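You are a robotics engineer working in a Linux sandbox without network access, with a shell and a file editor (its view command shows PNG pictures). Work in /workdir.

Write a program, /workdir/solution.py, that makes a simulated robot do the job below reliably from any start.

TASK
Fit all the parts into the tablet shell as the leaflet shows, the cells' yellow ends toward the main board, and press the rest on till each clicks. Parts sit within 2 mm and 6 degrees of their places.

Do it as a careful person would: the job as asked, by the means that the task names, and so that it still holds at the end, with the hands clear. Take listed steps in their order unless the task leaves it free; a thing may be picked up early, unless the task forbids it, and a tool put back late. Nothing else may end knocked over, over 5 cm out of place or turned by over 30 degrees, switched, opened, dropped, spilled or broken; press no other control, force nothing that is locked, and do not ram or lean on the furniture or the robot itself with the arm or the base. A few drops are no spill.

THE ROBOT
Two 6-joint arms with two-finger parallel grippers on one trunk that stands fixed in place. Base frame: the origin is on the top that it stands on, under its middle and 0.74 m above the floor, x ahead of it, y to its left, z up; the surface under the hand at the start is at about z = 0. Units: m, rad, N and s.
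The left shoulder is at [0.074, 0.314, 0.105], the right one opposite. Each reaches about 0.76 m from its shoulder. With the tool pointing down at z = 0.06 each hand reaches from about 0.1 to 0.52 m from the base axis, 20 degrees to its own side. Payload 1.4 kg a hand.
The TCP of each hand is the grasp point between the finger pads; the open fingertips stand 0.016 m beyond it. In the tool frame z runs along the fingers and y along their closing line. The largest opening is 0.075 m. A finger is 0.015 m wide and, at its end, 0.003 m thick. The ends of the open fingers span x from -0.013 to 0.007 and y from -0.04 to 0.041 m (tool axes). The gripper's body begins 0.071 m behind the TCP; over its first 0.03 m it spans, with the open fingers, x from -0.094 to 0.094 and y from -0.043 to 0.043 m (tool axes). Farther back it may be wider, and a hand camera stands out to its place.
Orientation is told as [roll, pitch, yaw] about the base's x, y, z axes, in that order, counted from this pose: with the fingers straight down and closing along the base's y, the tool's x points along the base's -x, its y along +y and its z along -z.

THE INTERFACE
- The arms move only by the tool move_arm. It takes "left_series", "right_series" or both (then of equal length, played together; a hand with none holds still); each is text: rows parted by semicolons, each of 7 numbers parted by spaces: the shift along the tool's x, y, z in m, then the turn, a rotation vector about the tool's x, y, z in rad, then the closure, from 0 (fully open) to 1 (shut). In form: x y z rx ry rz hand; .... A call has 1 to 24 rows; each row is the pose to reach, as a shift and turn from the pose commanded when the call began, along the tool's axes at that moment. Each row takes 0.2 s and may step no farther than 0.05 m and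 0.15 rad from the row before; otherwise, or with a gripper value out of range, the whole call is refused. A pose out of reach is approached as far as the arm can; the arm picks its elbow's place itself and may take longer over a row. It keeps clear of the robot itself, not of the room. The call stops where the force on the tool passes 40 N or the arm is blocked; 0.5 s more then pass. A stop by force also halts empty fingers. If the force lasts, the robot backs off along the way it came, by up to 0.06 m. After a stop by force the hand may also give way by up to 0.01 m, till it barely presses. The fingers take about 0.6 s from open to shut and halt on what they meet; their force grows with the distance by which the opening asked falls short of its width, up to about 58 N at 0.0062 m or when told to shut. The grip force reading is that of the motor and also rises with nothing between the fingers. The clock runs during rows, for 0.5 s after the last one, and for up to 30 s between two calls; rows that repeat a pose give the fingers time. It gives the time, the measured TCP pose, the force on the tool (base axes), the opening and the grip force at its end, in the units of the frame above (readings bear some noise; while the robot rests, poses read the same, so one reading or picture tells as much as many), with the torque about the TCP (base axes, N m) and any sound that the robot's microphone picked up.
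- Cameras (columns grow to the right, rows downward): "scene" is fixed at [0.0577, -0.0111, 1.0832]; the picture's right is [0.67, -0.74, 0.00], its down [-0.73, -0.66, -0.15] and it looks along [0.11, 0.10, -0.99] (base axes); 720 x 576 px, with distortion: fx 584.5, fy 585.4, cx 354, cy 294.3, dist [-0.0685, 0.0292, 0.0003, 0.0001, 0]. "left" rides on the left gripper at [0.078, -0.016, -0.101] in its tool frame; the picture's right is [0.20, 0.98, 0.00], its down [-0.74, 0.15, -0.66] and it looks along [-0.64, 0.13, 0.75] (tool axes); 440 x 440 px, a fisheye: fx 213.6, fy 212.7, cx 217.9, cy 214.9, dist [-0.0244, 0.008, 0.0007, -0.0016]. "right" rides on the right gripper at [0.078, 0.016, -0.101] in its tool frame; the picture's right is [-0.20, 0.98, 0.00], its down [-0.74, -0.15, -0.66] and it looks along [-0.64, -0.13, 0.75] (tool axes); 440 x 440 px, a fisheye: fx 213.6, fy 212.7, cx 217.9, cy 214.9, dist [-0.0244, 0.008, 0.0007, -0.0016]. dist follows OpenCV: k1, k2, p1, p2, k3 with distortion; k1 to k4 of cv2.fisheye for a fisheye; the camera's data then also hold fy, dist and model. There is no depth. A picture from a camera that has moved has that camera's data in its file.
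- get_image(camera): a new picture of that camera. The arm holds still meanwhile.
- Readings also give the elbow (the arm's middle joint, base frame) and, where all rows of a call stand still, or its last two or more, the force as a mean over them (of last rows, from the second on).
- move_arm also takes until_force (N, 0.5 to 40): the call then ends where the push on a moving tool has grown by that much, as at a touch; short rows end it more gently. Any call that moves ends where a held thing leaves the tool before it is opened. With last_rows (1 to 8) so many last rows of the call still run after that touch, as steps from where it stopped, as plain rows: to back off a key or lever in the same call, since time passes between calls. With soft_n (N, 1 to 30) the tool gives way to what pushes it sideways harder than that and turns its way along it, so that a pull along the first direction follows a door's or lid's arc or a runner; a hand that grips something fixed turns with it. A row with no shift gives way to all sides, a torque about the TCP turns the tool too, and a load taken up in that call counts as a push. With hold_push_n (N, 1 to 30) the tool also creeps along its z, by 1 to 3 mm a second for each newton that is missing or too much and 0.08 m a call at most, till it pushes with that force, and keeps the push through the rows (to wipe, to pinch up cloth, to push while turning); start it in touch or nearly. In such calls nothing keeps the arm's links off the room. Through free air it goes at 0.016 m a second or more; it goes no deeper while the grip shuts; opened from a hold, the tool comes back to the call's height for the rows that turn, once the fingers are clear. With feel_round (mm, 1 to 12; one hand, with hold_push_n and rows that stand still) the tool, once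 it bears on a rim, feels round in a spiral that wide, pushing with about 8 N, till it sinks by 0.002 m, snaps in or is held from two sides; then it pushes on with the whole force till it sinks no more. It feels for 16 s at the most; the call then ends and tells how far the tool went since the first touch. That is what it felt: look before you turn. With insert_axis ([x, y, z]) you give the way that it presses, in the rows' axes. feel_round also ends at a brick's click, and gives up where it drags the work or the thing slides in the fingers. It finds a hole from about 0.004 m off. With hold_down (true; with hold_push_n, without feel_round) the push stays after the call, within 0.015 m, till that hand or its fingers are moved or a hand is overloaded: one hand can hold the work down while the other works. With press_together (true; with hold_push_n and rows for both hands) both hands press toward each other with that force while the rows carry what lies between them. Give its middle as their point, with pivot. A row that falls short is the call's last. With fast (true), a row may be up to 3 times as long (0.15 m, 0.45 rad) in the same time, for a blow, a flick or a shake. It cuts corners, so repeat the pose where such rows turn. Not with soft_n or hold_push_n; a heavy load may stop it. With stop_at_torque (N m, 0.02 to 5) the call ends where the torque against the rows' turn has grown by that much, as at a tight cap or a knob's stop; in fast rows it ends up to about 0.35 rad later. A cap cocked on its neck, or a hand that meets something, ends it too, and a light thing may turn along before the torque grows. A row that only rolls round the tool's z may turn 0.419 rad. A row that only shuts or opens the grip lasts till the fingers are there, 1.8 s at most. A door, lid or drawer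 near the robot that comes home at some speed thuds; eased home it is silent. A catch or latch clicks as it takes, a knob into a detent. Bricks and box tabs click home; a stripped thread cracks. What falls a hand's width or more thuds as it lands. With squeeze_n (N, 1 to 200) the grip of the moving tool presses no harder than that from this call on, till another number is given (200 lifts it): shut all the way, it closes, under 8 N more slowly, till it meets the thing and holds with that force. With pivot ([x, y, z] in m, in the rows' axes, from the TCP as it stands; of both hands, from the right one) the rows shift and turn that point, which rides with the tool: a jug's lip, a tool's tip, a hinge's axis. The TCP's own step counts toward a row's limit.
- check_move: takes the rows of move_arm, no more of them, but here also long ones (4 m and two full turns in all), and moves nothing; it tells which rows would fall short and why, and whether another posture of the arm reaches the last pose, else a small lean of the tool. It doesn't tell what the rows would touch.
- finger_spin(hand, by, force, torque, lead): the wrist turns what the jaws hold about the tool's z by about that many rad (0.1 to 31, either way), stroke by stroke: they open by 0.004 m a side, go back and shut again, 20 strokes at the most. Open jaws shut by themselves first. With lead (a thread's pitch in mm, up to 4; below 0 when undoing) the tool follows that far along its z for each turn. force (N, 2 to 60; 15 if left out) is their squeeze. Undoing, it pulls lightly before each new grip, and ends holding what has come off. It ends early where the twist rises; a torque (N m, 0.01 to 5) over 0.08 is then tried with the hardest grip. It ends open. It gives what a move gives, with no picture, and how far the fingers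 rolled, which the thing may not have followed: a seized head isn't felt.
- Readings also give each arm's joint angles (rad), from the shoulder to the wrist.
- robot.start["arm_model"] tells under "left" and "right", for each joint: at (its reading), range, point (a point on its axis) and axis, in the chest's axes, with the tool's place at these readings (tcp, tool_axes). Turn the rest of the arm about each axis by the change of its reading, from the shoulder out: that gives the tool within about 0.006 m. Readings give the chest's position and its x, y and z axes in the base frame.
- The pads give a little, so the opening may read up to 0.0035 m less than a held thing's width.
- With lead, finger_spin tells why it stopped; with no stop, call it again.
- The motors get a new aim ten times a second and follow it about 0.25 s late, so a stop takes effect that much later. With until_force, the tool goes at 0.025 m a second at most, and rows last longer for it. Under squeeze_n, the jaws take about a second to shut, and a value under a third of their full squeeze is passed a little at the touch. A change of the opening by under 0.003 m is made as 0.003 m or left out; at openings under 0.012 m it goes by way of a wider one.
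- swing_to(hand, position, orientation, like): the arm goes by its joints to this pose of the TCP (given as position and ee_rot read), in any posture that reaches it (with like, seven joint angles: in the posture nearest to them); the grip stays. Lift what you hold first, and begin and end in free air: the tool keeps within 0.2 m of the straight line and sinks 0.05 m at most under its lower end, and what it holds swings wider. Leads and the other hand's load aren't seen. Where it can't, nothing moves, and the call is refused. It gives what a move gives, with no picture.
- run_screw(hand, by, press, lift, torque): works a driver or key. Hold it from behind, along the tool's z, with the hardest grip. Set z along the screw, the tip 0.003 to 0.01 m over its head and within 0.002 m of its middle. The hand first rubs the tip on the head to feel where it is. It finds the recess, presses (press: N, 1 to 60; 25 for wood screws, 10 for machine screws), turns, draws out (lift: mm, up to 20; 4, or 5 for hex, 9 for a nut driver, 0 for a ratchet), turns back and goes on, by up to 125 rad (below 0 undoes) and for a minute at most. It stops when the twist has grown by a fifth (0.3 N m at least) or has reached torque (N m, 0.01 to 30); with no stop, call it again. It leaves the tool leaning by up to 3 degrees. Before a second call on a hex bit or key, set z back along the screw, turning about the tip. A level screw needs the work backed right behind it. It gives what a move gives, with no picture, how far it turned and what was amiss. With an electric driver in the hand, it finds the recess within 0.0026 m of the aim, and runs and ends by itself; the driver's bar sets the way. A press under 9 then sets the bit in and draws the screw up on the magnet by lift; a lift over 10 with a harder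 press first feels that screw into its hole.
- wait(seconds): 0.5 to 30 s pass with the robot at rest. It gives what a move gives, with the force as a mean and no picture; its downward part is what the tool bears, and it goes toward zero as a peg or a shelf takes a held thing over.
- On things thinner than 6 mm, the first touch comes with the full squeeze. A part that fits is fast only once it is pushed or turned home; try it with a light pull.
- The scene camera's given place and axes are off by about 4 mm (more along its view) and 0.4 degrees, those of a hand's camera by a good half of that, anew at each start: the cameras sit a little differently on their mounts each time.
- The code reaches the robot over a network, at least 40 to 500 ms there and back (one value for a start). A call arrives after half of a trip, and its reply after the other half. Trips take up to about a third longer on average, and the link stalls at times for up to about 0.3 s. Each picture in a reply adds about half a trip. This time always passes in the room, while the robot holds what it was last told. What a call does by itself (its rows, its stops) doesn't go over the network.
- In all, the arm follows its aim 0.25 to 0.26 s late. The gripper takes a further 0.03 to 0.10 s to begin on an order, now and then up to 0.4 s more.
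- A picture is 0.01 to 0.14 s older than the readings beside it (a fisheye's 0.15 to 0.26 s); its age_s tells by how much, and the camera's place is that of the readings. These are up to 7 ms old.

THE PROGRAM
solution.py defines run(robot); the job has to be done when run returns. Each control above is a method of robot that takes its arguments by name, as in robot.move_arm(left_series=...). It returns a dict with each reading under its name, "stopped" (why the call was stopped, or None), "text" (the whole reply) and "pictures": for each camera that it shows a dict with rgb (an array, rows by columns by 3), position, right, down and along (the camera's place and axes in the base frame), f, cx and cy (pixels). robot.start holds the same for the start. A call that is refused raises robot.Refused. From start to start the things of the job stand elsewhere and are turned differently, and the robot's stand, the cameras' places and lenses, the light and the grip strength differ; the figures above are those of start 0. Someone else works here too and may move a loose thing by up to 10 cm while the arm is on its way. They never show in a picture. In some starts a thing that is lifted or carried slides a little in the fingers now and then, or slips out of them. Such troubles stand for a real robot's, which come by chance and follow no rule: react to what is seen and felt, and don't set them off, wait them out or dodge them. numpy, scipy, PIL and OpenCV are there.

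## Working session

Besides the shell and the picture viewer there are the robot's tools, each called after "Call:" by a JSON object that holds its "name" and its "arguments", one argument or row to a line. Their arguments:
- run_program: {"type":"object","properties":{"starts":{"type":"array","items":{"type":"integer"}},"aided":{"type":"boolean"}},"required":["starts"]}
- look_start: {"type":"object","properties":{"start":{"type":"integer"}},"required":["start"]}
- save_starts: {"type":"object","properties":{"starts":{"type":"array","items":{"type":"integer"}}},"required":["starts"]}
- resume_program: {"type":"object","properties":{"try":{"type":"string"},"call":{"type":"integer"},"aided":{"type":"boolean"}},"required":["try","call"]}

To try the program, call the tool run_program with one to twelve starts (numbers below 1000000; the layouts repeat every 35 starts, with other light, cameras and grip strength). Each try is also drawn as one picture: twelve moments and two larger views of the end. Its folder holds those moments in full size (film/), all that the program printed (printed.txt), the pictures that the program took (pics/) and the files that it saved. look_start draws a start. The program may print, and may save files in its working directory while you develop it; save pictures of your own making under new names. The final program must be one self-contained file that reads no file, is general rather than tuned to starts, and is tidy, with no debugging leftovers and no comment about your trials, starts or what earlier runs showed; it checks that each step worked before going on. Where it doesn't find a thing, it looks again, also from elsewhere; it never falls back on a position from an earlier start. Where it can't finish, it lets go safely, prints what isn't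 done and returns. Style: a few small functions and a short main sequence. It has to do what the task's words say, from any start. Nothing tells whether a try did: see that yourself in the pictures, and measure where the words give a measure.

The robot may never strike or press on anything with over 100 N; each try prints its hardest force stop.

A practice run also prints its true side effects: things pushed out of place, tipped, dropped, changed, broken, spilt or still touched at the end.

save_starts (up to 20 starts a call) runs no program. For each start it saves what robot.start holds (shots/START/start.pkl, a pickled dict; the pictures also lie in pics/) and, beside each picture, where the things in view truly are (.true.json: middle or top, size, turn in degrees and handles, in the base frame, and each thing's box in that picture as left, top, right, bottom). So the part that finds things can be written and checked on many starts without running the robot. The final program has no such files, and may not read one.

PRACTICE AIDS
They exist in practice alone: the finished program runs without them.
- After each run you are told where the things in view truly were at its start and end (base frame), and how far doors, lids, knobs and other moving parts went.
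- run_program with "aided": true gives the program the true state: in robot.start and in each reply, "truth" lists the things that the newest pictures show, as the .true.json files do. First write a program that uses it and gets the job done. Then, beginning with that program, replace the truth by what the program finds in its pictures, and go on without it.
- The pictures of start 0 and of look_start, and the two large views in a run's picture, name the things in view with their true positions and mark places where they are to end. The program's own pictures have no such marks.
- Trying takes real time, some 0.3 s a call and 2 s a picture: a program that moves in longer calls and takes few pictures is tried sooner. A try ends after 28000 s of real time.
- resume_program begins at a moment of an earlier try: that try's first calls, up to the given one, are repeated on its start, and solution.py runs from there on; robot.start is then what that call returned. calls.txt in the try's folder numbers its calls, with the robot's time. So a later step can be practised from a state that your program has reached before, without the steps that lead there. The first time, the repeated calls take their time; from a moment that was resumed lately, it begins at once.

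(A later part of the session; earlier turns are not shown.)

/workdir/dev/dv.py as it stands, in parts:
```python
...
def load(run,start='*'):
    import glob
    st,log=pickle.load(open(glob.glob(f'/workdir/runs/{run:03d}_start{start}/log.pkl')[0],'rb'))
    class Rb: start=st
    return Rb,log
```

```bash
cd /workdir; cat src/p5*.py src/p6*.py
```

```text
# ---------------------------------------------------------------- arms

DOWN = np.diag([-1., 1, -1, 1])
TIP = flat(0, 0, .017)
OPEN = .075
JOINTS = [0, 1, 3, 4, 5, 6]


def camera_pose(picture):
    axes = np.transpose([picture['right'], picture['down'], picture['along']])
    return frame(picture['position'], Rotation.from_matrix(axes).as_matrix())


class Linkage(Body):
    """The tool where the joint readings put it once their unknown offsets are added."""

    def __init__(self, world, model, chest):
        super().__init__(world, None, np.eye(4), [60] * 6)
        axes, points = unit(np.array(model['axis'])[JOINTS]), np.array(model['point'])[JOINTS] + chest
        self.rest, self.limits = np.array(model['at'])[JOINTS], np.array(model['range'])[JOINTS].T
        self.limits[0, 2] = max(self.limits[0, 2], .25)
        self.tcp = frame(np.add(model['tcp'], chest), Rotation.from_matrix(np.transpose(model['tool_axes'])).as_matrix()) @ TIP
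        self.screws = np.zeros((6, 4, 4))
        self.screws[:, :3, :3] = np.cross(np.eye(3), axes[:, None])
        self.screws[:, :3, 3] = np.cross(points, axes)
        self.base, self.sense = points[0], np.sign(axes[0, 2])
        self.angles, self.offsets = self.rest, np.zeros(6)

    def nudge(self, step):
        self.offsets = self.offsets + step
        self.local, self.basis = self.forward(self.angles + self.offsets)

    def forward(self, angles):
        """Tool poses and Jacobians (tool axes) for any number of postures."""
        turn = (angles - self.rest)[..., None, None]
        links = np.eye(4) + np.sin(turn) * self.screws + (1 - np.cos(turn)) * (self.screws @ self.screws)
        pose, columns = np.broadcast_to(self.tcp, links.shape[:-3] + (4, 4)), []
        for k in reversed(range(6)):
            columns.insert(0, (inv(pose) @ self.screws[k] @ pose)[..., [0, 1, 2, 2, 0, 1], [3, 3, 3, 1, 2, 0]])
            pose = links[..., k, :, :] @ pose
        return pose, np.stack(columns, -1)

    def inverse(self, goals, angles=None):
        """Joint readings that bring the fingertips to any number of poses, and what they miss them by.

        Where a joint meets its limit, the orientation gives way and not the position."""
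        if angles is None:
            wrist = (goals @ [-.044, 0, -.187, 1])[..., :3] - self.base
            swing = np.arctan2(wrist[..., 1], wrist[..., 0])
            roll = (swing - np.arctan2(-goals[..., 0, 1], goals[..., 1, 1]) + np.pi) % (2 * np.pi) - np.pi
            angles = np.stack(np.broadcast_arrays(self.sense * swing, .4, 1.6, 1.1, np.pi / 2, self.sense * roll), -1)
        low, high, weight = self.limits[0] + MARGIN, self.limits[1] - MARGIN, np.repeat([1, .03], 3)
        for _ in range(25):
            angles = np.clip(angles, low, high)
            pose, jacobian = self.forward(angles + self.offsets)
            miss, free = twist(inv(pose) @ goals), True
            for _ in range(2):
                back = np.swapaxes(jacobian * weight[:, None] * free, -1, -2)
                normal = back @ np.swapaxes(back, -1, -2) + 1e-6 * np.eye(6)
                step = np.linalg.solve(normal, back @ (miss * weight)[..., None])[..., 0]
                free = np.where(step > 0, angles < high, angles > low)[..., None, :]
            if abs(step).max() < 1e-5:
                break
            angles = angles + step / np.maximum(1, abs(step).max(-1, keepdims=True) / .4)
        return np.clip(angles, low, high), miss


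MARGIN = .07


class Arm:
    def __init__(self, robot, world, side):
        self.robot, self.world, self.side = robot, world, side
        start = robot.start
        self.links = Linkage(world, start['arm_model'][side], np.array(start['chest position']))
        self.tool = Body(world, self.links, np.eye(4), SLOP)
        self.fingers = [Body(world, self.tool, np.eye(4), [0] * 6, finger_shape(s)) for s in (-1, 1)]
        self.sounds, self.parked = [], False
        self.read(start)
        self.aim, self.opening = self.links.angles, self.width
        self.lag = np.array([[-3, -12, -5, -3, -4, -4.5], [3, 10, 6, 3, 4, 4.5]]) * MM
        self.camera = Camera(world, self.tool, inv(self.reading) @ camera_pose(start['pictures'][side]), [2.5] * 3 + [5] * 3)

    def read(self, reply):
        """Take over a reply's readings; the farther the arm went, the less is known of its play."""
        links, value = self.links, lambda name: np.array(reply[f'{self.side}_{name}'])
        self.reading = frame(value('position'), Rotation.from_euler('xyz', value('ee_rot')).as_matrix()) @ DOWN @ TIP
        before, angles = links.angles, value('joint angles')[JOINTS]
        pose, jacobian = links.forward(angles)
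        links.angles = angles + np.linalg.lstsq(jacobian, twist(inv(pose) @ self.reading), .01)[0] / 2
        links.nudge(0)
        keep, cov = min(.95, np.exp(-norm(links.angles - before))), self.world.cov
        cov[self.tool.slot] *= keep
        cov[:, self.tool.slot] *= keep
        self.tool.local = untwist(keep * twist(self.tool.local))
        self.tool.loosen(np.sqrt(1 - keep ** 2) * SLOP)
        self.width, self.force, self.stopped = float(value('grip_width')), value('contact_force'), reply['stopped']
        for finger, side in zip(self.fingers, (-1, 1)):
            finger.put(self.tool, flat(y=side * self.width / 2), [0, .2, 0, 0, 0, 0])
        for line in re.findall('heard: (.*)', reply['text']):
            self.sounds += re.findall(r'\w+', line)
        self.reply = reply  # dev

    def posture(self, goals):
        """Joint readings at which the tool truly has these poses."""
        return self.links.inverse(goals @ inv(self.tool.local))[0]

    def send(self, steps, **options):
        """Play rows, each a shift and turn of the TCP; false if the call was stopped."""
        closure = np.clip(1 - self.opening / OPEN, 0, 1)
        series = ';'.join(' '.join(f'{value:.6f}' for value in (*step, closure)) for step in steps)
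        self.read(self.robot.move_arm(**{self.side + '_series': series}, **options))
        self.parked = False
        return not self.stopped

    def play(self, postures):
        for k in range(0, len(postures), 24):
            chunk = np.array(postures[k:k + 24])
            poses = TIP @ inv(self.links.forward(self.aim)[0]) @ self.links.forward(chunk)[0] @ inv(TIP)
            self.aim = chunk[-1]
            if not self.send(twist(poses)):
                self.sync()
                return False
        return True

    def path(self, start, end, rows):
        """Postures from start to end, eased at both ends, within the size of a row."""
        while True:
            share = np.linspace(0, 1, rows + 1)[:, None]
            postures = start + (end - start) * (share - .5 * np.sin(2 * np.pi * share) / (2 * np.pi))
            poses = self.links.forward(postures)[0] @ inv(TIP)
            steps = twist(inv(poses[:-1]) @ poses[1:])
            sizes = np.c_[norm(steps[:, :3], axis=1) / .048, norm(steps[:, 3:], axis=1) / .145, abs(np.diff(postures, axis=0)) / .16]
            excess = sizes.max()
            if excess <= 1:
                return list(postures[1:])
            rows = max(rows + 1, int(rows * excess))

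    def drive(self, targets, rows=1):
        """Move through these postures; the last aim lies beyond its own by what friction holds back."""
        travel = targets[-1] - ([self.links.angles] + targets)[-2]
        way, joints = np.sign(travel) * (abs(travel) > .001), np.arange(6)
        side = (way > 0).astype(int)
        lead = np.where(way == 0, self.lag.mean(0), self.lag[side, joints])
        postures = [self.aim]
        for target in targets[:-1] + [targets[-1] + lead]:
            postures += self.path(postures[-1], target, rows)
        done = self.play(postures[1:])
        if done and abs(self.links.angles - self.aim).max() > .035:
            note('   late', self.links.angles - self.aim)  # dev
            done = self.play([self.aim] * 3)
        if done and self.tool.pose()[2, 3] > .002:
            left = targets[-1] - self.links.angles
            gain = np.where(left * way > .8 * abs(travel), .8, .4)
            self.lag[side, joints] += gain * np.clip(left, -.006, .006) * (way != 0)
        return done

    def go(self, goal, rows=2):
        return self.drive([self.posture(goal)], rows)

    def travel(self, goal):
        """Rise, cross the table without swinging wide, and come down to a pose."""
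        start, base = self.tool.pose(), self.links.base[:2]
        if norm(twist(inv(start) @ goal) / [.03, .03, .1, .5, .5, .5]) < 1:
            return self.go(goal)
        ends = np.array([raised(pose, max(0, CRUISE - pose[2, 3])) for pose in (start, goal)])
        first, last = self.posture(ends)
        share = np.linspace(0, 1, 2 + int(abs(last - first)[[0, 1]].max() / .35))[:, None]
        postures = first + (last - first) * share
        poses = self.links.forward(postures + self.links.offsets)[0]
        chord = poses[0, :3, 3] + (poses[-1, :3, 3] - poses[0, :3, 3]) * share
        out = poses[:, :2, 3] - base
        radius = np.minimum(norm(out, axis=1), np.maximum(.2, norm(chord[:, :2] - base, axis=1)))
        poses[:, :3, 3] = np.c_[base + unit(out) * radius[:, None], chord[:, 2]]
        return self.drive([*self.links.inverse(poses, postures)[0]] + [self.posture(goal)] * int(goal[2, 3] < CRUISE))

    def grip(self, opening):
        self.opening = opening
        return self.send(np.zeros((2, 6)), squeeze_n=SQUEEZE)

    def push(self, way, force):
        """Press along a direction with the fingertips."""
        return self.send(np.zeros((8, 6)), hold_push_n=force, insert_axis=(way @ self.tool.pose()[:3, :3]).tolist())

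    def ease(self):
        """Take the pressure off and come clear."""
        height = self.reading[2, 3]
        for _ in range(8):
            self.send([[*self.tool.pose()[2, :3] * rise, 0, 0, 0] for rise in (.015, .03, .045)])
            if self.reading[2, 3] > height + .012:
                break
        self.sync()

    def sync(self):
        """Command an absolute pose, so that the commanded pose is known again."""
        self.aim = self.links.angles
        pose = self.links.forward(self.aim)[0] @ inv(TIP) @ DOWN
        try:
            self.read(self.robot.swing_to(hand=self.side, position=pose[:3, 3].tolist(),
                                          orientation=Rotation.from_matrix(pose[:3, :3]).as_euler('xyz').tolist()))
        except self.robot.Refused as refusal:
            note('sync refused', refusal)  # dev
            pass

    def rest(self):
        self.read(self.robot.wait(seconds=.5))

    def view(self):
        time.sleep(.2)
        return View(self.robot.get_image(camera=self.side)['pictures'][self.side], self.camera)


SLOP = np.array([2.5, 2.5, 2.5, 12, 12, 12])
CRUISE = .065
SQUEEZE = 18


# ---------------------------------------------------------------- what lies where

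class Unfinished(Exception):
    pass


class Thing(Body):
    def __init__(self, world, name):
        super().__init__(world, None, np.eye(4), [0] * 6, SHAPES[name])
        self.name, self.found, self.seat, self.failed = name, False, None, []
        self.corners = np.concatenate([solid.corners for solid in self.solids])
        self.radius = norm(self.corners[:, :2], axis=1).max()
        self.basis = np.diag([1, 1, 1, 1, 1, name != 'motor'])

    def place(self):
        return self.pose()[:3, 3]


def headroom(points, things, margin=0):
    """How far each point can sink till it meets the table or one of the things."""
    room = points[..., 2].copy()
    for thing in things:
        pose = thing.pose()
        near = norm(points[..., :2] - pose[:2, 3], axis=-1) < thing.radius + margin
        for solid in thing.solids if near.any() else []:
            normals = solid.normals @ pose[:3, :3].T
            gap = (points[near] - pose[:3, 3]) @ normals.T - solid.offsets - margin * (abs(normals[:, 2]) < .7)
            up = normals[:, 2] >= 0
            meets = gap / (normals[:, 2] + np.where(up, 1e-6, -1e-6))
            enter, leave = meets[:, up].max(1), meets[:, ~up].min(1)
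            room[near] = np.minimum(room[near], np.where(enter <= leave, enter, np.inf))
    return room


class Bench:
    """The arms, the shell, the trays and the parts, and the ways to find and follow them."""

    def __init__(self, robot):
        self.robot, self.world = robot, World()
        self.arms = [Arm(robot, self.world, side) for side in ('left', 'right')]
        self.camera = Camera(self.world, None, camera_pose(robot.start['pictures']['scene']), [4, 4, 6, 7, 7, 7])
        self.shell, self.trays = Thing(self.world, 'shell'), [Thing(self.world, name) for name in STANDS]
        self.parts = []
        for tray in self.trays:
            for name, x, y, yaw in STANDS[tray.name]:
                self.parts.append(Thing(self.world, name))
                if name not in ('cell', 'board'):
                    self.parts[-1].put(tray, flat(x * MM, y * MM, .012, np.radians(yaw)), [.4, .4, .1, 2, 2, 10])

    def known(self, but=None):
        return [thing for thing in [self.shell, *self.trays, *self.parts] if thing.found and thing is not but]

    def around(self, view):
        """The known things that are near enough to count in a picture, and the fingers."""
        eye = view.camera.pose()[:3, 3]
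        things = [thing for thing in self.known() if norm(thing.place()[:2] - eye[:2]) < thing.radius + 1.3 * eye[2]]
        return things + sum([arm.fingers for arm in self.arms if arm.camera is view.camera], [])

    def track(self, view, but, rough):
        """Fit the known things to a picture; gives the shell or tray that fills most of it if that doesn't match."""
        things, saved = self.around(view), self.world.save()
        wanted = [thing for thing in things if thing is not but]
        for attempt in range(3):
            sketch = fit(self.world, view, things, wanted, rough + attempt)
            marks = [(*sketch.support(stand), stand) for stand in [self.shell, *self.trays]] if sketch else [(0, 0, None)]
            share, points, stand = max(marks, key=lambda mark: mark[1])
            record('track', view, sketch, stand and stand.name, share, points)  # dev
            if share > .4 or points < 80 and (share > .25 or attempt == 2 or points < 30):
                view.known = sketch
                return None
            self.world.restore(saved)
        return stand

    def orient(self, view, but=None, rough=1):
        """Place a picture among the known things, searching for one that is not where it should be."""
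        stand = self.track(view, but, rough)
        if stand:
            before = self.world.save()
            if not self.find(stand, view, stand.place(), .14):
                return False
            pose, moved = stand.seen_from(view.camera), self.world.save()
            self.world.restore(before)
            if not self.world.tie(stand, view.camera, pose, [3, 3, 3, 15, 15, 15]):
                note('   moved', stand.name)  # dev
                self.world.restore(moved)
            stand = self.track(view, but, 1)
        return not stand

    def match(self, view, thing, rough):
        """Fit one thing, with what it carries, to a picture; tells how well it is seen, and at how many points."""
        things = self.around(view)
        things += [thing] * (thing not in things)
        wanted = [other for other in things if other is thing or other.parent is thing]
        sketch = fit(self.world, view, things, wanted, rough)
        share, points = sketch.support(*wanted) if sketch else (0, 0)
        likeness = sketch.likeness(thing) if points else 0
        novelty = sketch.novelty(thing, view.known) if points and view.known and thing in self.parts else 1
        record('match', view, sketch, thing.name, share, points, likeness, novelty, *thing.place()[:2] * 1e3)  # dev
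        return share * likeness, points, novelty

    def look(self, arm, part, slack=None, rough=0):
        """Follow the hand and a part in a new picture; tells how well the part is seen, below 0 if nothing fits.

        A part that matches clearly better within the slack around its place is taken to have moved."""
        view = arm.view()
        if not self.orient(view, part, rough):
            arm.rest()
            return -1
        before = self.world.save()
        score, points, _ = self.match(view, part, 0)
        best, bar = self.world.save(), score + 2 / np.sqrt(points + 40)
        for _ in range(2):
            if slack and bar < .85:
                self.world.restore(before)
                part.loosen(slack)
                other = self.match(view, part, 2)[0]
                if other > bar:
                    note('   shifted', twist(inv(before[1][self.world.bodies.index(part)]['local']) @ part.local) * 1e3)  # dev
                    score, bar, best = other, other, self.world.save()
        self.world.restore(best)
        return score

    def lay(self, thing, pose, eye):
        """Suppose a thing at a level pose, slid along the line of sight till it rests on what is known."""
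        thing.found = True
        if thing not in self.parts:
            thing.put(None, pose, [15, 15, .5, 3, 3, 80])
            for part in self.parts:
                part.found |= part.parent is thing
            return
        footprint = thing.corners.max(0) * list(itertools.product(np.linspace(-.8, .8, 5), np.linspace(-.8, .8, 5), [0]))
        ground = pose[:3, 3].copy()
        for _ in range(2):
            points = apply(pose, footprint)
            height = np.percentile(points[:, 2] - headroom(points, self.known(thing)), 70)
            pose = frame(ground + (eye - ground) * height / eye[2], pose[:3, :3])
        thing.put(None, pose, [6, 6, 3, 90, 90, 100])

    def allowed(self, thing, place):
        """False for places off the table, on the leaflet or taken by a like part."""
        if not self.shell.found:
            return .1 < place[0] < .5
        x, y, _ = apply(inv(self.shell.pose()), place)
        twins = [other for other in self.known(thing) if other.name == thing.name]
        return (-.3 < y < (.18 if abs(x) < .24 else .28) and -.75 < x < .5
                and all(norm(twin.place()[:2] - place[:2]) > .8 * twin.corners.max(0)[:2].min() for twin in twins))

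    def find(self, thing, view, centre, reach):
        """Search a picture for a thing within reach of a place."""
        eye, saved, best = view.camera.pose()[:3, 3], self.world.save(), (FOUND, None)
        if thing in self.parts:
            pitch = max(eye[2] / view.focal, thing.radius / 18)
            guesses = search(view, thing.solids, centre, reach, pitch, .006)
        else:
            load = [solid.moved(part.local) for part in self.parts if part.parent is thing for solid in part.solids]
            pitch = .007 if thing is self.shell else .004
            guesses = search(view, thing.solids + load, centre, reach, pitch, 0, (-2.5, -.6))
        guesses = [pose for _, pose in guesses if self.allowed(thing, pose[:3, 3])]
        for pose in guesses[:6] if thing in self.parts else guesses[:2] * 3:
            self.lay(thing, pose, eye)
            score, _, novelty = self.match(view, thing, 2)
            score *= novelty
            if score > best[0]:
                best = score, self.world.save()
            self.world.restore(saved)
        if best[1]:
            self.world.restore(best[1])
            note('found', thing.name, 'score %.2f' % best[0], thing.place() * 1e3, np.degrees(heading(thing.pose())))  # dev
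        return bool(best[1])

    def park(self, arm):
        """Fold an arm up, turned away from the shell."""
        base = arm.links.base
        gap = np.sign(base[1]) * (base[1] - self.shell.place()[1]) if self.shell.found else 1
        swing = np.sign(base[1]) * np.clip((.32 - gap) / .18, 0, .7)
        if not arm.parked:
            arm.parked = arm.travel(flat(*base[:2], .14, swing) @ flat(.18) @ DOWN)

    def use(self, arm):
        self.park(self.arms[1 - self.arms.index(arm)])
        return arm

    def overlook(self, place, roll):
        """A picture of a place from above, by the nearer hand."""
        last = self.shell.place()[1] - .33 if self.shell.found else -.3
        place = np.array([max(place[0], .17 if abs(place[1]) < .2 else .06), max(place[1], last)])
        arm = self.use(min(self.arms, key=lambda arm: norm(place - arm.links.base[:2])))
        out = place - arm.links.base[:2]
        spot = arm.links.base[:2] + unit(out) * np.clip(norm(out) + .04, .18, .34)
        arm.opening = OPEN
        arm.travel(flat(*spot, .13, np.arctan2(out[1], out[0]) + roll) @ DOWN)
        return arm.view()

    def scene(self):
        return View(self.robot.get_image(camera='scene')['pictures']['scene'], self.camera)

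    def views(self, place):
        """Pictures of ever more of the table, beginning above a place."""
        shifts = [(0, 0), (0, .24), (0, -.24), (-.2, .15), (-.2, -.15), (0, .45), (-.2, .4), (-.2, -.4)]
        for roll in (0, 1.5, -1.5):
            for k, shift in enumerate(shifts):
                yield self.overlook(place[:2] + shift, roll)
                if k % 3 == 2:
                    yield self.scene()

    def seek(self, things, place):
        """Look around till all these things are found, and any tray that turns out to have moved."""
        for view in self.views(place):
            eye = view.camera.pose()[:3, 3]
            centre, reach = (place, .7) if view.camera is self.camera else (eye, 1.3 * eye[2])
            if self.orient(view):
                for thing in things:
                    if not thing.found:
                        self.find(thing, view, centre, reach)
            if all(thing.found for thing in things):
                return
        raise Unfinished('not found: ' + ', '.join(thing.name for thing in things if not thing.found))

    def survey(self):
        for arm in self.arms:
            arm.sync()
            fit(self.world, arm.view(), arm.fingers, arm.fingers)
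        self.seek([self.shell], np.array([.28, -.2]))
        self.orient(self.scene())
        note('scene', self.shell.place() * 1e3, np.degrees(heading(self.shell.pose())))  # dev
        self.seek(self.trays + [part for part in self.parts if not part.parent], self.shell.place())


SEEN, FOUND = .25, .42
```

```bash
cd /workdir; cat src/p7*.py src/p8*.py exp/main.py build.py lg.py ed.py
```

```text
# ---------------------------------------------------------------- choosing a grip

HULL = np.array([(x, y, -.1, 1) for x in (-.043, .043) for y in (-.094, 0, .094)] + [(.094, 0, -.118, 1), (-.08, 0, -.23, 1)])
GAP, EDGE = .0035, .005


def strain(bench, arm, poses):
    """Cost of bringing the tool to each pose and just above it: infinite out of reach, high near obstacles."""
    links, both = arm.links, np.array([poses, raised(poses, .015)])
    angles, miss = links.inverse(both)
    reached = ((norm(miss[..., :3], axis=-1) < MM) & (norm(miss[..., 3:], axis=-1) < .01)).all(0)
    spare = np.minimum(angles - links.limits[0], links.limits[1] - angles).min((0, -1))
    hull = np.swapaxes(poses @ HULL.T, -1, -2)[..., :3]
    x, y, z = np.moveaxis(apply(inv(bench.shell.pose()), hull), -1, 0)
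    overlap = [.07 - norm(hull[..., :2] - links.base[:2], axis=-1), .05 - norm(hull[..., :2], axis=-1),
               (y - .19 - .2 * z) * (abs(x) < .24), .03 - z]
    crowded = np.maximum(0, np.max(overlap, (0, -1)))
    return np.where(reached, 12 * np.maximum(0, .2 - spare) + 300 * crowded, np.inf)


def finger_room(poses, widths, gap, things):
    """How far the tool can sink from each pose, with the fingers anywhere from widths apart to gap wider a side."""
    rings = [(x, y, 0) for x in (-.0053, -.0018, .0018, .0053) for y in np.linspace(0, gap + .0028, 3)]
    rings += [(x, y, z) for x, z in ((-.0085, -.004), (-.012, -.008), (-.017, -.013)) for y in (.001, gap + .0035)]
    points = np.array(rings) + np.multiply.outer(widths, [0, .5, 0])[..., None, :]
    points = np.concatenate([points, points * [1, -1, 1]], -2)
    points = points @ np.swapaxes(poses[..., :3, :3], -1, -2) + poses[..., None, :3, 3]
    return headroom(points, things, .0007).min(-1)


def grips(bench, part):
    """Ways to take a part as it lies: tool poses in its axes, widths and costs."""
    *widths, side = np.array(GRIPPED[part.name]) * MM
    extent, poses, across, costs = part.corners.max(0), [], [], []
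    for quarter, shift, lean, roll in itertools.product(range(4), (0, -.4, .4), np.arange(-5, 4) / 10, (0, -.15, .15)):
        length, width = extent[quarter % 2], widths[1 - quarter % 2]
        if width and (length > .02 or not shift) and (lean < -.25 or not roll):
            poses.append(flat(yaw=quarter * np.pi / 2) @ frame((shift * length, 0, 0), (roll, lean, 0)) @ DOWN)
            across.append(width)
            tried = part.failed.count((quarter, shift))
            costs.append((4 * abs(lean) + 12 * lean ** 2 + 25 * abs(roll) + 3 * abs(shift) + 10 * width + 1.5 * tried,
                          quarter, shift))
    poses, across, costs = np.array(poses), np.array(across), np.array(costs)
    dip = .0053 * abs(poses[:, 2, 0])
    room = finger_room(part.pose() @ poses, across, GAP, bench.known(part)) + max(0, -part.place()[2])
    poses[:, 2, 3] = np.maximum(side - .0045 + dip / 2, np.where(side + dip + room > .003, .0007, -.001) - room)
    bite = side + dip - np.maximum(poses[:, 2, 3], -room)
    return poses, across, costs[:, 0] + np.maximum(0, .003 - bite) * 700 + 8 * (bite < .0005), costs[:, 1:]


def release_height(bench, part, target, poses, widths):
    """How high above a target the part is let go, so that the fingers stay clear."""
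    return np.maximum(.0033, .0012 - finger_room(target @ poses, widths, .002, bench.known(part)))


def pressing(bench, point, arms):
    """The arm and the turn of its tool for pressing on a point with the lower edge of the fingertips."""
    ways = list(itertools.product(np.arange(16) * np.pi / 8, (-.12, -.25, -.4, -.55, .12, .25)))
    poses = np.array([flat(*point, yaw) @ frame(turn=(0, lean, 0)) @ DOWN @ flat(np.sign(lean) * EDGE) for yaw, lean in ways])
    costs = [strain(bench, arm, poses) + np.array([5 * abs(lean) + (lean > 0) for _, lean in ways]) + 3 * arm.parked
             + norm(twist(inv(arm.tool.pose()) @ poses)[:, 3:], axis=1) for arm in arms]
    a, k = np.unravel_index(np.argmin(costs), np.shape(costs))
    return arms[a], flat(*-point) @ poses[k]


def free_seats(bench, part):
    seats = [flat(*np.array(seat) * MM) for seat in SEATS[part.name]]
    taken = [other.seat for other in bench.parts if other.seat is not None and other is not part]
    return [seat for seat in seats if not any(np.allclose(seat, other) for other in taken)]


def resting_spots(bench, part):
    """Free places on the table in front of the shell, in the shell's axes."""
    shell = bench.shell.pose()
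    spots = [flat(x, -.097 - part.radius, 0, yaw) for x in np.arange(-2, 3) * .06 for yaw in np.arange(8) * np.pi / 4]
    ring = np.array(list(itertools.product(np.linspace(-1, 1, 9), np.linspace(-1, 1, 9), [0]))) * (part.corners.max(0) + .012)
    points = np.array([apply(shell @ spot, ring) for spot in spots])
    free = (headroom(points, bench.known(part)) > points[..., 2] - MM).all(1)
    for x, y, _ in [(0, 0, 0)] + [arm.links.base for arm in bench.arms]:
        free &= (norm(points[..., :2] - (x, y), axis=-1) > (.11 if y else .06)).all(1)
    return [spot for spot, ok in zip(spots, free) if ok]


def plan(bench, part):
    """The cheapest way to a part's seat: cost, arm, grip, its width, and the seat or a spot to regrip at."""
    poses, widths, costs, marks = grips(bench, part)
    shell, seats, options = bench.shell.pose(), free_seats(bench, part), []
    picks = {arm: costs + strain(bench, arm, part.pose() @ poses) + .2 * arm.parked for arm in bench.arms}

    def offer(targets, extras):
        for arm, pick in picks.items():
            best = np.argsort(pick)[:min(np.isfinite(pick).sum(), 1500 // len(targets))]
            if len(best):
                total = pick[best] + strain(bench, arm, shell @ np.array(targets)[:, None] @ poses[best])
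                for target, extra, row in zip(targets, extras, total):
                    row = row + 300 * release_height(bench, part, shell @ target, poses[best], widths[best])
                    k = best[row.argmin()]
                    options.append((row.min() + extra, arm, poses[k], widths[k], tuple(marks[k]), target))

    offer(seats, [0] * len(seats))
    spots = resting_spots(bench, part) if min([option[0] for option in options] + [9]) > 4.5 else []
    if spots and part.name in ('cell', 'board', 'charger', 'speaker', 'large', 'small', 'motor'):
        plain = poses[(marks[:, 1] == 0) & (poses[:, 2, 2] < -.99)]
        onward = [strain(bench, arm, shell @ np.array(spots)[:, None] @ plain)
                  + strain(bench, arm, shell @ np.array(seats)[:, None] @ plain).min(0) for arm in bench.arms]
        offer(spots, 3 + np.min(onward, (0, 2)))
    return min(options, key=lambda option: option[0], default=(np.inf,))


# ---------------------------------------------------------------- the job

NUDGED, SLID = [3, 3, 1.5, 60, 60, 100], [3, 3, 2, 120, 120, 40]


def close_in(bench, arm, part, goal, point, tolerance, tries):
    """Move and look till a point on the tool is where the goal wants it; false if the arm is stopped or lost."""
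    for attempt in range(tries):
        if not arm.go(goal()):
            return False
        part.loosen([.15, .15, .1, 3, 3, 3])
        seen = bench.look(arm, part, SLID if part.parent is arm.tool else None)
        miss = twist(inv(goal() @ point()) @ arm.tool.pose() @ point()) / MM
        note('   miss', miss, '%.2f' % seen)  # dev
        if seen >= 0 and (abs(miss) < np.array(tolerance) * (1 + attempt / 10)).all():
            break
    return seen >= 0


def pick(bench, arm, part, grip, width):
    """Take a part and lift it; false unless it is in the fingers."""
    above = lambda height: lambda: raised(part.pose() @ grip, height)
    arm.grip(min(OPEN, width + 2 * GAP + .001))
    if not (close_in(bench, arm, part, above(.011), lambda: np.eye(4), [1.3, 1.3, 3, 40, 40, 40], 4)
            and close_in(bench, arm, part, above(0), lambda: np.eye(4), [2, 1.5, 1.3, 60, 60, 40], 2)):
        return False
    held = inv(grip)
    held[[0, 2], 3] = part.seen_from(arm.tool)[[0, 2], 3]
    arm.grip(0)
    note('   closed', arm.width, twist(grip @ held)[:3] * 1e3, 'plan z %.1f' % (grip[2, 3] * 1e3), arm.force)  # dev
    if abs(arm.width - width) < .003 and arm.go(raised(arm.tool.pose(), .035), 4) and arm.width > width - .003:
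        part.put(arm.tool, held, [.6, .6, .5, 25, 25, 12])
        return True
    return False


def place(bench, arm, part, width, target):
    """Carry the held part over a pose in the shell's axes and let it drop there; false if it is lost before."""
    shell = bench.shell
    above = lambda height: lambda: raised(shell.pose() @ target @ inv(part.local), height)
    if not arm.travel(above(.03)()) or arm.width < width - .003:
        return False
    seen = bench.look(arm, part, SLID, 1)
    height = release_height(bench, part, shell.pose() @ target, inv(part.local), width)
    note('   in hand', twist(DOWN @ part.local) * 1e3, 'release', height, '%.2f' % seen)  # dev
    close_in(bench, arm, part, above(height + .005), lambda: part.local, [2, 2, 3, 60, 60, 60], 2)
    slack = 3 if not target[2, 3] else .35 if part.name == 'cell' else .5
    close_in(bench, arm, part, above(height), lambda: part.local, [slack, slack, 1.2, 40, 40, slack / part.radius], 12)
    if arm.width < width - .003:
        return False
    pose = part.seen_from(shell)
    note('   drop', offset(bench, part, target))  # dev
    arm.grip(arm.width + .004)
    part.put(shell, flat(*pose[:2, 3], target[2, 3] + MM, heading(pose)), [1, 1, 1, 25, 25, 25])
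    arm.go(raised(arm.tool.pose(), .022))
    return bench.look(arm, part, NUDGED, 1) > SEEN


def offset(bench, part, seat):
    return twist(inv(bench.shell.pose() @ seat) @ part.pose()) / MM


def press(bench, part, spot):
    """Press a spot of a part with the shut fingertips, ever harder, till it clicks."""
    point = lambda: apply(part.pose(), [*np.array(spot) * MM, .01])
    arm, turn = pressing(bench, point() - [0, 0, .007], bench.arms)

    def above():
        pose = flat(*point()) @ turn
        return raised(pose, .003 - finger_room(pose, 0, 0, bench.known()))

    bench.use(arm).opening = 0
    arm.travel(raised(above(), .012))
    arm.grip(0)
    bench.look(arm, part, rough=1)
    heard = len(arm.sounds)
    if close_in(bench, arm, part, above, lambda: np.eye(4), [1, 1, 2, 90, 90, 90], 5):
        for force in (13, 22, 30, 30):
            going = arm.push(np.array([0, 0, -1]), force)
            note('   press', spot, force, arm.force, arm.sounds[heard:], arm.stopped)  # dev
            if not going or 'snap' in arm.sounds[heard:]:
                break
        arm.ease()
    return 'snap' in arm.sounds[heard:]


def approach(bench, part):
    """Bring a hand over a part and choose a grip on it as it is seen from there; None if it is not there."""
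    for _ in range(4):
        cost, *way = plan(bench, part)
        if cost == np.inf:
            raise Unfinished(f'{part.name} is out of reach')
        arm, grip, width = way[:3]
        note('  plan %.1f' % cost, arm.side, twist(grip @ DOWN), way[3], way[4][:3, 3] * 1e3)  # dev
        before, arm.opening = part.pose(), min(OPEN, width + .02)
        bench.use(arm).travel(raised(before @ grip, .045))
        part.loosen([1, 1, .2, 10, 10, 25])
        if bench.look(arm, part, [8, 8, 2, 80, 80, 150], 1) < SEEN:
            return None
        if norm(twist(inv(before) @ part.pose()) / [.006, .006, .002, .06, .06, .1]) < 1.5:
            break
    return way


def let_go(arm):
    """Open the fingers a little and lift them clear."""
    arm.grip(min(OPEN, arm.width + .006))
    arm.go(raised(arm.tool.pose(), .03))


def fit_in(bench, part):
    """Get one part into a seat, however often it has to be found and taken again."""
    for attempt in range(12):
        note('PART', part.name, attempt)  # dev
        if not part.found:
            bench.seek([part], part.place())
        way = approach(bench, part)
        if not way:
            part.found = False
            continue
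        arm, grip, width, mark, target = way
        if not pick(bench, arm, part, grip, width):
            part.failed.append(mark)
            let_go(arm)
            part.loosen([2, 2, .5, 30, 30, 60])
        elif not place(bench, arm, part, width, target):
            part.put(None, flat(*part.place()[:2]), [0] * 6)
            part.found = False
            let_go(arm)
        elif target[2, 3]:
            off = offset(bench, part, target)
            note('   laid', off)  # dev
            flush = (abs(off) < [.9, .9, 1.2, 20, 20, 25]).all()
            if flush if part.name == 'cell' else norm(off[:2]) < 2.5 and any(press(bench, part, spot) for spot in PRESS.get(part.name, [(0, 0)] * 2)):
                part.seat = target
                part.put(bench.shell, target, [.3, .3, .2, 3, 3, 8])
                bench.look(next(arm for arm in bench.arms if not arm.parked), part, rough=1)
                note('   DONE', part.name, offset(bench, part, target))  # dev
                return
    raise Unfinished(f'{part.name} does not stay in its seat')


LEAFLET = ['board', 'charger', 'cell', 'motor', 'large', 'small', 'speaker', 'longcan', 'shortcan', 'longrib', 'shortrib',
           'spreader']


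def assemble(bench):
    for name in LEAFLET:
        for part in sorted((part for part in bench.parts if part.name == name), key=lambda part: -part.place()[2]):
            fit_in(bench, part)


def run(robot):
    bench = Bench(robot)
    try:
        bench.survey()
        assemble(bench)
    except Unfinished as trouble:
        print('Not done:', trouble)
    for arm in bench.arms:
        bench.park(arm)
import pickle,traceback,os
np.set_printoptions(precision=2,suppress=True,linewidth=220)
class Logged:
    def __init__(s,robot): s.robot=robot; s.start=robot.start; s.Refused=robot.Refused; s.calls=[]; s.t=0; s.fits=[]; s.out=open('log.txt','w',buffering=1)
    def __getattr__(s,name):
        def call(**k):
            try: r=getattr(s.robot,name)(**k)
            except s.Refused as e: s.calls.append((name,k,str(e))); raise
            s.t=r.get('t',s.t); s.calls.append((name,k,{a:b for a,b in r.items() if a!='pictures'}))
            for p in r.get('pictures',{}).values(): p['call']=len(s.calls)
            x=[l for l in r['text'].split('\n') if l and not l.startswith(('left_','right_','chest','t:','taken')) and 'joints allow' not in l and 'went since' not in l and l!='heard: snap']
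            if x: note('   !',name,str(x)[:300])
            return r
        return call
def note(*a): print('%4d %4d'%(len(LOG.calls),LOG.t),*a,file=LOG.out)
def record(what,view,sk,name,*a):
    if sk is None: return
    LOG.fits.append((what,{k:v for k,v in view.picture.items() if k!='rgb'},view.camera.gain,view.camera.pose(),name,a,[(getattr(b,'name','finger'),b.slot.start,b.pose(),getattr(b.parent,'name',None if b.parent is None else 'tool'),b.local) for b in sk.bodies]))
    LOG.last=LOG.__dict__.get('last',[]); print('            .',what,name,*['%.2f'%x if abs(x)<1.01 else '%.0f'%x for x in a],file=LOG.out)
job=run
def run(robot):
    global LOG; LOG=Logged(robot)
    try: job(LOG)
    except Exception: note(traceback.format_exc())
    finally: note('END cpu',time.process_time()); pickle.dump((LOG.calls,LOG.fits),open('log.pkl','wb'))
import sys,glob
core=''.join(open(f).read() for f in sorted(glob.glob('/workdir/src/p*.py')))
open('/workdir/dev/core.py','w').write(core)
if len(sys.argv)>1:
    open('/workdir/solution.py','w').write(core+'\n\n'+''.join(open(f).read() for f in sys.argv[1:]))
import sys,re,glob
# lg.py RUN START [from call] [to call] [v]
f=glob.glob('/workdir/runs/%03d_start%s/log.txt'%(int(sys.argv[1]),sys.argv[2]))[0]
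a,b=(int(sys.argv[3]),int(sys.argv[4])) if len(sys.argv)>4 else (0,99999); v='v' in sys.argv
n=0; out=''; pend=''
for l in open(f):
    w=l.split()
    if not w: continue
    if w[0]=='.':
        if w[1]=='track': pend+='|T%s'%w[3][1:] if w[3]!='0.00' else ''
        else: pend+='|%s %s*%s'%(w[2][:3],w[3].lstrip('0'),w[5].lstrip('0'))+('' if w[6]=='1.00' else '*'+w[6].lstrip('0'))
        continue
    if w[0].isdigit(): n=int(w[0]); l=w[0]+' '+' '.join(w[2:])
    l=re.sub(r'np\.float64','',l); l=re.sub(r'(\d\.\d)\d+(?=[ \]])',r'\1',l) if 'closed' not in l and 'release' not in l else re.sub(r'(\d\.\d{4})\d+',r'\1',l); l=l.replace('[ ','[').replace(' ]',']')
    if a<=n<=b: print((l[:260]+('  '+pend[-70:] if v else '')).rstrip())
    pend=''
G='/workdir/src/p1_geometry.py'; S='/workdir/src/p2_shapes.py'; W='/workdir/src/p3_belief.py'; V='/workdir/src/p4_vision.py'; F='/workdir/src/p4b_search.py'
A='/workdir/src/p5_arm.py'; B='/workdir/src/p6_bench.py'; P='/workdir/src/p7_plan.py'; J='/workdir/src/p8_job.py'
def sub(p,a,b,n=1):
    s=open(p).read(); assert a in s,(p,a); open(p,'w').write(s.replace(a,b,n))
def between(p,a,b,new):
    s=open(p).read(); i=s.index(a); j=s.index(b,i) if b else len(s); open(p,'w').write(s[:i]+new+s[j:])
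```

```bash
cd /workdir; ls runs; python3 - <<'E'
import pickle,glob
for f in sorted(glob.glob('runs/004*/log.pkl'))[:1]:
    d=pickle.load(open(f,'rb')); print(type(d),len(d))
E
grep -rh -A6 "check_move" runs/004*/printed.txt | head -30; cat runs/004*/calls.txt | head -20; python3 lg.py 15 36 | head -150
```

```text
002_start1
004_start1
005_start1
006_start1
007_start1
008_start1
009_start1
010_start1
011_start1
012_start35
012_start37
012_start41
012_start46
012_start54
012_start58
013_start36
013_start43
014_start36
014_start43
014_start48
015_start36
015_start43
015_start49
<class 'list'> 8
1 1.1 s move_arm
2 1.4 s check_move
3 2.8 s swing_to
4 3.1 s get_image
5 4.7 s swing_to
6 4.9 s get_image
7 6.1 s swing_to
8 6.4 s get_image
9 8.0 s swing_to
10 8.3 s get_image
11 9.8 s swing_to
12 10.1 s get_image
13 11.3 s swing_to
14 11.6 s get_image
15 13.1 s swing_to
16 13.4 s get_image
17 14.7 s swing_to
18 15.0 s get_image
7 found shell score 0.9 [318.0 -16.2 0.0] -87.91882644672718
8 scene [323.8 -10.6 0.0] -90.03773376250625
10 found trayR score 0.8 [355. -267.0 -0.2] -87.76331115979761
10 found cell score 0.7 [153.4 -41.9 1.7] 134.9288752858311
10 found cell score 0.5 [85.4 222.6 5.6] -1.3922017502566977
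13 found trayL score 0.9 [343.3 246.7 -0.2] -89.69337190971734
17 found board score 0.8 [182.6 -219.4 5.4] -103.48398555995946
17 PART board 0
17 plan 3.0 right [-0.0 0. -0. 0.1 -0. 3.1] ((2.0), (0.4)) [0. 48. 19.3]
19 plan 4.1 right [-0.0 0. -0. 0.1 -0. 3.1] ((2.0), (0.4)) [0. 48. 19.3]
24 miss [0.8 0.0 0.5 -1.6 7.3 3.5] 0.88
26 miss [0.3 0.4 -1.2 -4.2 4.4 2.3] 0.88
27 closed 0.0312 [-0.45 0. -1.26] plan z -0.4 [-0.5 0.4 4.4]
30 in hand [-20.68 -0.11 1.19 -148.1 -0.95 -3137.5] release 0.0033 0.70
32 miss [0.1 0.0 -0.0 2.0 5.2 -5.9] 0.73
34 miss [0.2 0.1 -1.2 -1.8 -2.8 -2.0] 0.67
36 miss [0.2 0.2 -2.4 -1.0 -2.1 1.4] 0.70
38 miss [0.2 0.1 -1.7 0.1 -1.2 1.4] 0.69
40 miss [-0.0 -0.2 -1.2 -0.2 1.1 1.7] 0.70
40 drop [-0.0 -0.2 2.1 -0.2 1.1 1.7]
43 laid [-0.0 -0.0 0.8 -2.9 3.4 2.8]
48 miss [0.9 -0.2 -0.3 0.0 2.8 -1.7] 0.82
49 press (0, 0) 13 [-0.1 1.6 10.8] [] None
50 press (0, 0) 22 [-1.4 0. 17.8] ['snap'] None
54 DONE board [-0. 0.0 -0.0 -0.1 0. 3.1]
54 PART charger 0
54 plan 2.5 right [0. 0. -0. 0. 0. 3.1] ((2.0), (0.0)) [0. -67. 18.]
60 miss [0.0 0.3 -0.6 -2.0 2.0 2.5] 0.79
62 miss [-0.4 -0.2 -1.1 1.9 0.0 2.5] 0.60
63 closed 0.0156 [0.45 -0. -1.16] plan z -3.0 [0.6 0.6 1.3]
67 in hand [0.5 -0.36 2.46 -31.21 4.36 3141.24] release 0.0073 0.45
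69 miss [0.9 1.1 -0.2 7.4 11.8 -2.8] 0.45
71 miss [0.6 0.4 0.7 -1.8 -0.6 -0.7] 0.42
73 miss [0.4 0.1 0.7 -3.5 2.3 0.3] 0.56
73 drop [0.4 0.0 8.1 -3.5 2.3 0.3]
76 laid [-0.2 0.1 1.3 4.3 2.2 -2.2]
81 miss [-1.0 -0.7 -2.1 4.4 -6.0 -0.7] 0.59
83 miss [0.4 0. 0.4 0.5 1.0 -0.3] 0.64
84 press (-9, 0) 13 [-0.5 1.1 10.9] [] None
85 press (-9, 0) 22 [-1.1 -0.6 20.3] [] None
86 press (-9, 0) 30 [-3.1 -3. 27.6] ['snap'] None
90 DONE charger [-0.0 -0.0 -0.0 0.1 -0.1 -1.1]
90 PART cell 0
90 plan 1.6 right [0. 0. 0. 0. 0. 3.1] ((2.0), (0.0)) [40. -14. 18.]
96 miss [-0.0 -0.3 0.9 1.5 -5.3 -2.6] 0.85
98 miss [-0.8 -0.1 0.2 -0.9 -3.7 1.2] 0.83
99 closed 0.0655 [0.83 -0. 0.26] plan z 0.3 [-0.3 0.7 2.1]
103 in hand [-0.52 0.03 0.17 -11.05 -3.83 -3141.02] release 0.0033 0.80
105 miss [0.0 -0.8 -1.2 -3.9 -1.7 0.4] 0.76
107 miss [-1.0 0.4 1.2 -0.3 0.7 -0.6] 0.76
109 miss [0.0 -0.3 -1.4 -1.1 2.3 -0.8] 0.83
111 miss [0.3 -0.2 -0.3 -0.7 2.0 -0.4] 0.73
111 drop [0.3 -0.2 2.9 -0.7 2.0 -0.4]
114 laid [0.3 -0.2 0.3 -2.7 -5.8 1.6]
115 DONE cell [0.1 -0.2 -0.0 -0.0 -0.3 0.0]
115 PART cell 0
115 plan 3.8 right [0. 0. 0. 0.2 -0.2 1.5] ((1.0), (0.0)) [-40. -14. 18.]
116 ! move_arm ['right hand out of reach, approached as far as the arm can: row 11 (row 11: the arm would meet the other arm; short by 0.0 m and 0.0 rad)', 'the right forearm leant on something, up to 4 N']
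116 late [-0.1 -0.1 0.1 0.0 -0. -0.1]
118 PART cell 1
119 ! move_arm ['right hand out of reach, approached as far as the arm can: row 19 (row 19: joint 4 at its end (1 is at the shoulder); short by 0.0 m and 0.0 rad)']
119 late [0.2 0.3 -0.4 0.0 0.0 -0.2]
125 found cell score 0.6 [249.4 439.7 4.7] -134.65367680123933
125 plan 1.5 left [0. 0. 0. 0. 0. 1.5] ((1.0), (0.0)) [-40. -14. 18.]
128 shifted [-2.0 16.9 0. 12.7 -12.9 -0.3]
128 shifted [-2.0 16.9 0.0 12.6 -12.9 -0.3]
128 plan 1.5 left [0. 0. 0. 0. 0. 1.5] ((1.0), (0.0)) [-40. -14. 18.]
133 miss [-0.7 0.3 0.0 6.6 4.0 0.9] 0.72
135 miss [-0.1 -0.3 -0.6 2.1 6.6 -0.4] 0.68
136 closed 0.0546 [-0. -0.12 -0.63] plan z 0.3 [-0.4 -0.8 2.1]
139 in hand [-0.21 -0.02 -0.68 6.75 -15.11 -1564.98] release 0.0033 0.61
141 miss [-1.8 0.5 1.1 3.8 6.6 2.8] 0.71
143 miss [-0.4 0.4 0.4 -1.6 4.1 -0.4] 0.56
145 miss [0.7 -0.2 -0.7 -3.5 -0.5 1.0] 0.57
147 miss [-0.2 -0.4 -2.4 -0.9 1.3 1.7] 0.59
149 miss [0.1 0.1 -0.5 0.4 -0.2 -2.7] 0.58
149 drop [0.1 0.1 2.7 0.4 -0.2 -2.7]
152 laid [0.0 -0.3 0.2 -6.6 -2.2 -1.7]
153 DONE cell [-0.0 -0.2 -0.0 -0.4 0.0 -0.9]
153 PART motor 0
153 plan 1.2 left [0. 0. -0. 0. 0. 0.] ((0.0), (0.0)) [-99. 0. 18.]
158 miss [0.5 1.0 0.1 2.1 -2.4 -5.4] 0.43
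160 miss [-0.1 0.5 0.6 -0.3 -0.7 -1.8] 0.41
161 closed 0.0105 [-0.13 0. 0.6] plan z -0.5 [0.1 -0.4 -0.1]
164 in hand [0.41 0.03 1.34 0.46 -1.88 0.] release 0.0045 0.09
166 miss [-0.0 0.4 0.2 6.1 -0.6 0.4] 0.30
168 miss [0.1 0.4 1.4 7.8 1.2 0.0] 0.30
170 miss [0.9 -0.8 0.1 1.1 -1.9 -0.2] 0.30
172 miss [0.6 -0.7 -0.5 -0.6 1.9 -1.7] 0.26
174 miss [1.1 -0.0 0.3 1.8 0.3 -1.7] 0.30
176 miss [1.0 0.0 0.3 2.2 -1.7 -0.9] 0.29
178 miss [-0.6 0.1 -0.3 -0.2 2.0 2.5] 0.21
178 drop [-0.6 0.1 4.2 -0.2 2.0 2.5]
181 laid [-0.4 0.0 1.1 0.5 -0.3 2.5]
186 miss [0.1 -0.0 -0.5 3.1 -0.6 2.3] 0.62
187 press (0, 0) 13 [-0.7 -0.9 11.8] [] None
188 press (0, 0) 22 [-2.4 0.4 18.7] ['snap'] None
192 DONE motor [-0.0 -0.0 -0.0 0. -0.0 -0.]
192 PART large 0
192 plan 1.1 left [0. 0. 0. 0. 0. 0.] ((0.0), (0.0)) [-70. 50. 18.]
197 miss [0.9 1.2 0.1 2.1 2.1 -16.0] 0.32
199 miss [-0.1 0.0 0.3 5.3 3.4 -5.7] 0.31
200 closed 0.0144 [-0.12 0. 0.36] plan z 0.5 [-0.1 0.2 1.]
203 in hand [-0.38 -0.31 -0.34 -1.81 -20.72 1.09] release 0.0033 0.53
205 miss [0.1 0.6 0.9 1.5 -14.6 0.8] 0.49
207 miss [-0.4 -0.2 -0.1 -7.2 -4.9 -1.2] 0.59
207 drop [-0.4 -0.2 3.1 -7.2 -4.9 -1.2]
210 laid [-0.2 0.0 1.4 -4.4 -4.7 -6.0]
215 miss [-0.9 0.6 -1.8 -1.0 -3.0 -0.6] 0.59
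216 press (0, 0) 13 [-0.3 -1.8 11.4] [] None
217 press (0, 0) 22 [-1.4 -0.1 19.1] ['snap'] None
221 DONE large [-0.0 -0.0 0. 0.0 -0.1 -0.]
221 PART small 0
221 plan 1.7 left [0. 0. 0. 0.0 -0.0 1.5] ((1.0), (0.0)) [70. 50. 18.]
226 miss [0.4 -0.5 0.1 1.0 1.9 -4.2] 0.20
228 miss [-0.1 0.4 0.3 0.1 1.3 -4.5] 0.21
229 closed 0.0101 [-0. -0.21 0.28] plan z 0.3 [0.8 0.3 1.]
231 late [-0. -0.0 0.0 -0.0 -0.0 -0.0]
233 in hand [1.23 -0.04 0.8 -73.45 80.3 -1570.58] release 0.0046 0.29
235 miss [-0.0 -1.6 -0.7 -15.4 8.1 -3.6] 0.38
237 miss [1.1 0.5 1.7 -3.9 0.5 0.0] 0.35
239 miss [0.7 0.8 1.1 -0.3 -1.9 -0.4] 0.33
241 miss [-0.5 0.7 0.5 1.5 0.6 4.6] 0.29
243 miss [0.1 1.2 1.7 5.7 -2.3 0.6] 0.32
245 miss [-0.7 -0.3 -0.8 -4.7 4.0 -0.3] 0.29
247 miss [-0.2 0.0 -0.7 -4.2 -0.0 -0.3] 0.29
247 drop [-0.2 0.0 3.8 -4.2 -0.0 -0.3]
250 laid [-0.1 0.3 1.0 -1.4 3.9 -2.8]
251 late [0. -0.0 0.0 -0.0 -0. 0.]
256 miss [0.2 -0.2 1.4 -4.9 4.8 -0.1] 0.43
257 press (0, 0) 13 [1. -1.1 8.6] [] None
258 press (0, 0) 22 [-1.8 2.4 15.] [] None
259 press (0, 0) 30 [-3.6 5.4 23.4] [] None
260 press (0, 0) 30 [-4.3 7.5 27.2] [] None
265 late [-0. 0.0 0.0 -0.0 -0.0 -0.0]
270 miss [0.2 0.4 -1.6 -1.3 4.7 -1.2] 0.49
271 press (0, 0) 13 [1.7 -1.9 10.3] ['snap'] None
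274 DONE small [0.0 -0.0 -0.0 -0.1 0.0 -0.0]
274 PART speaker 0
274 plan 1.2 left [0. 0. 0. 0. 0. 1.5] ((1.0), (0.0)) [-99. -48. 18.]
279 miss [-1.7 -0.9 -3.1 3.6 -8.0 -6.5] 0.93
281 miss [-0.0 0.1 0.4 0.7 -4.0 -3.2] 0.94
283 miss [1.5 0.9 1.8 -5.2 8.2 -0.2] 0.88
285 miss [-2.6 -1.0 -0.7 2.7 -8.6 -0.7] 0.95
286 closed 0.0191 [-0. -2.66 -0.67] plan z 1.5 [-0.1 0.2 0.2]
287 ! move_arm ['stopped in row 3 (left hand): the held thing left the tool; the commanded pose is now the measured one']
290 PART speaker 1
290 plan 1.3 left [0. 0. 0. 0. 0. 0.] ((0.0), (0.0)) [-99. -48. 18.]
295 miss [0.3 0.7 0.3 1.1 10.8 -1.3] 0.96
297 miss [-0.5 -0.2 0.0 3.6 1.7 5.1] 0.94Exception ignored on flushing sys.stdout:
BrokenPipeError: [Errno 32] Broken pipe
```

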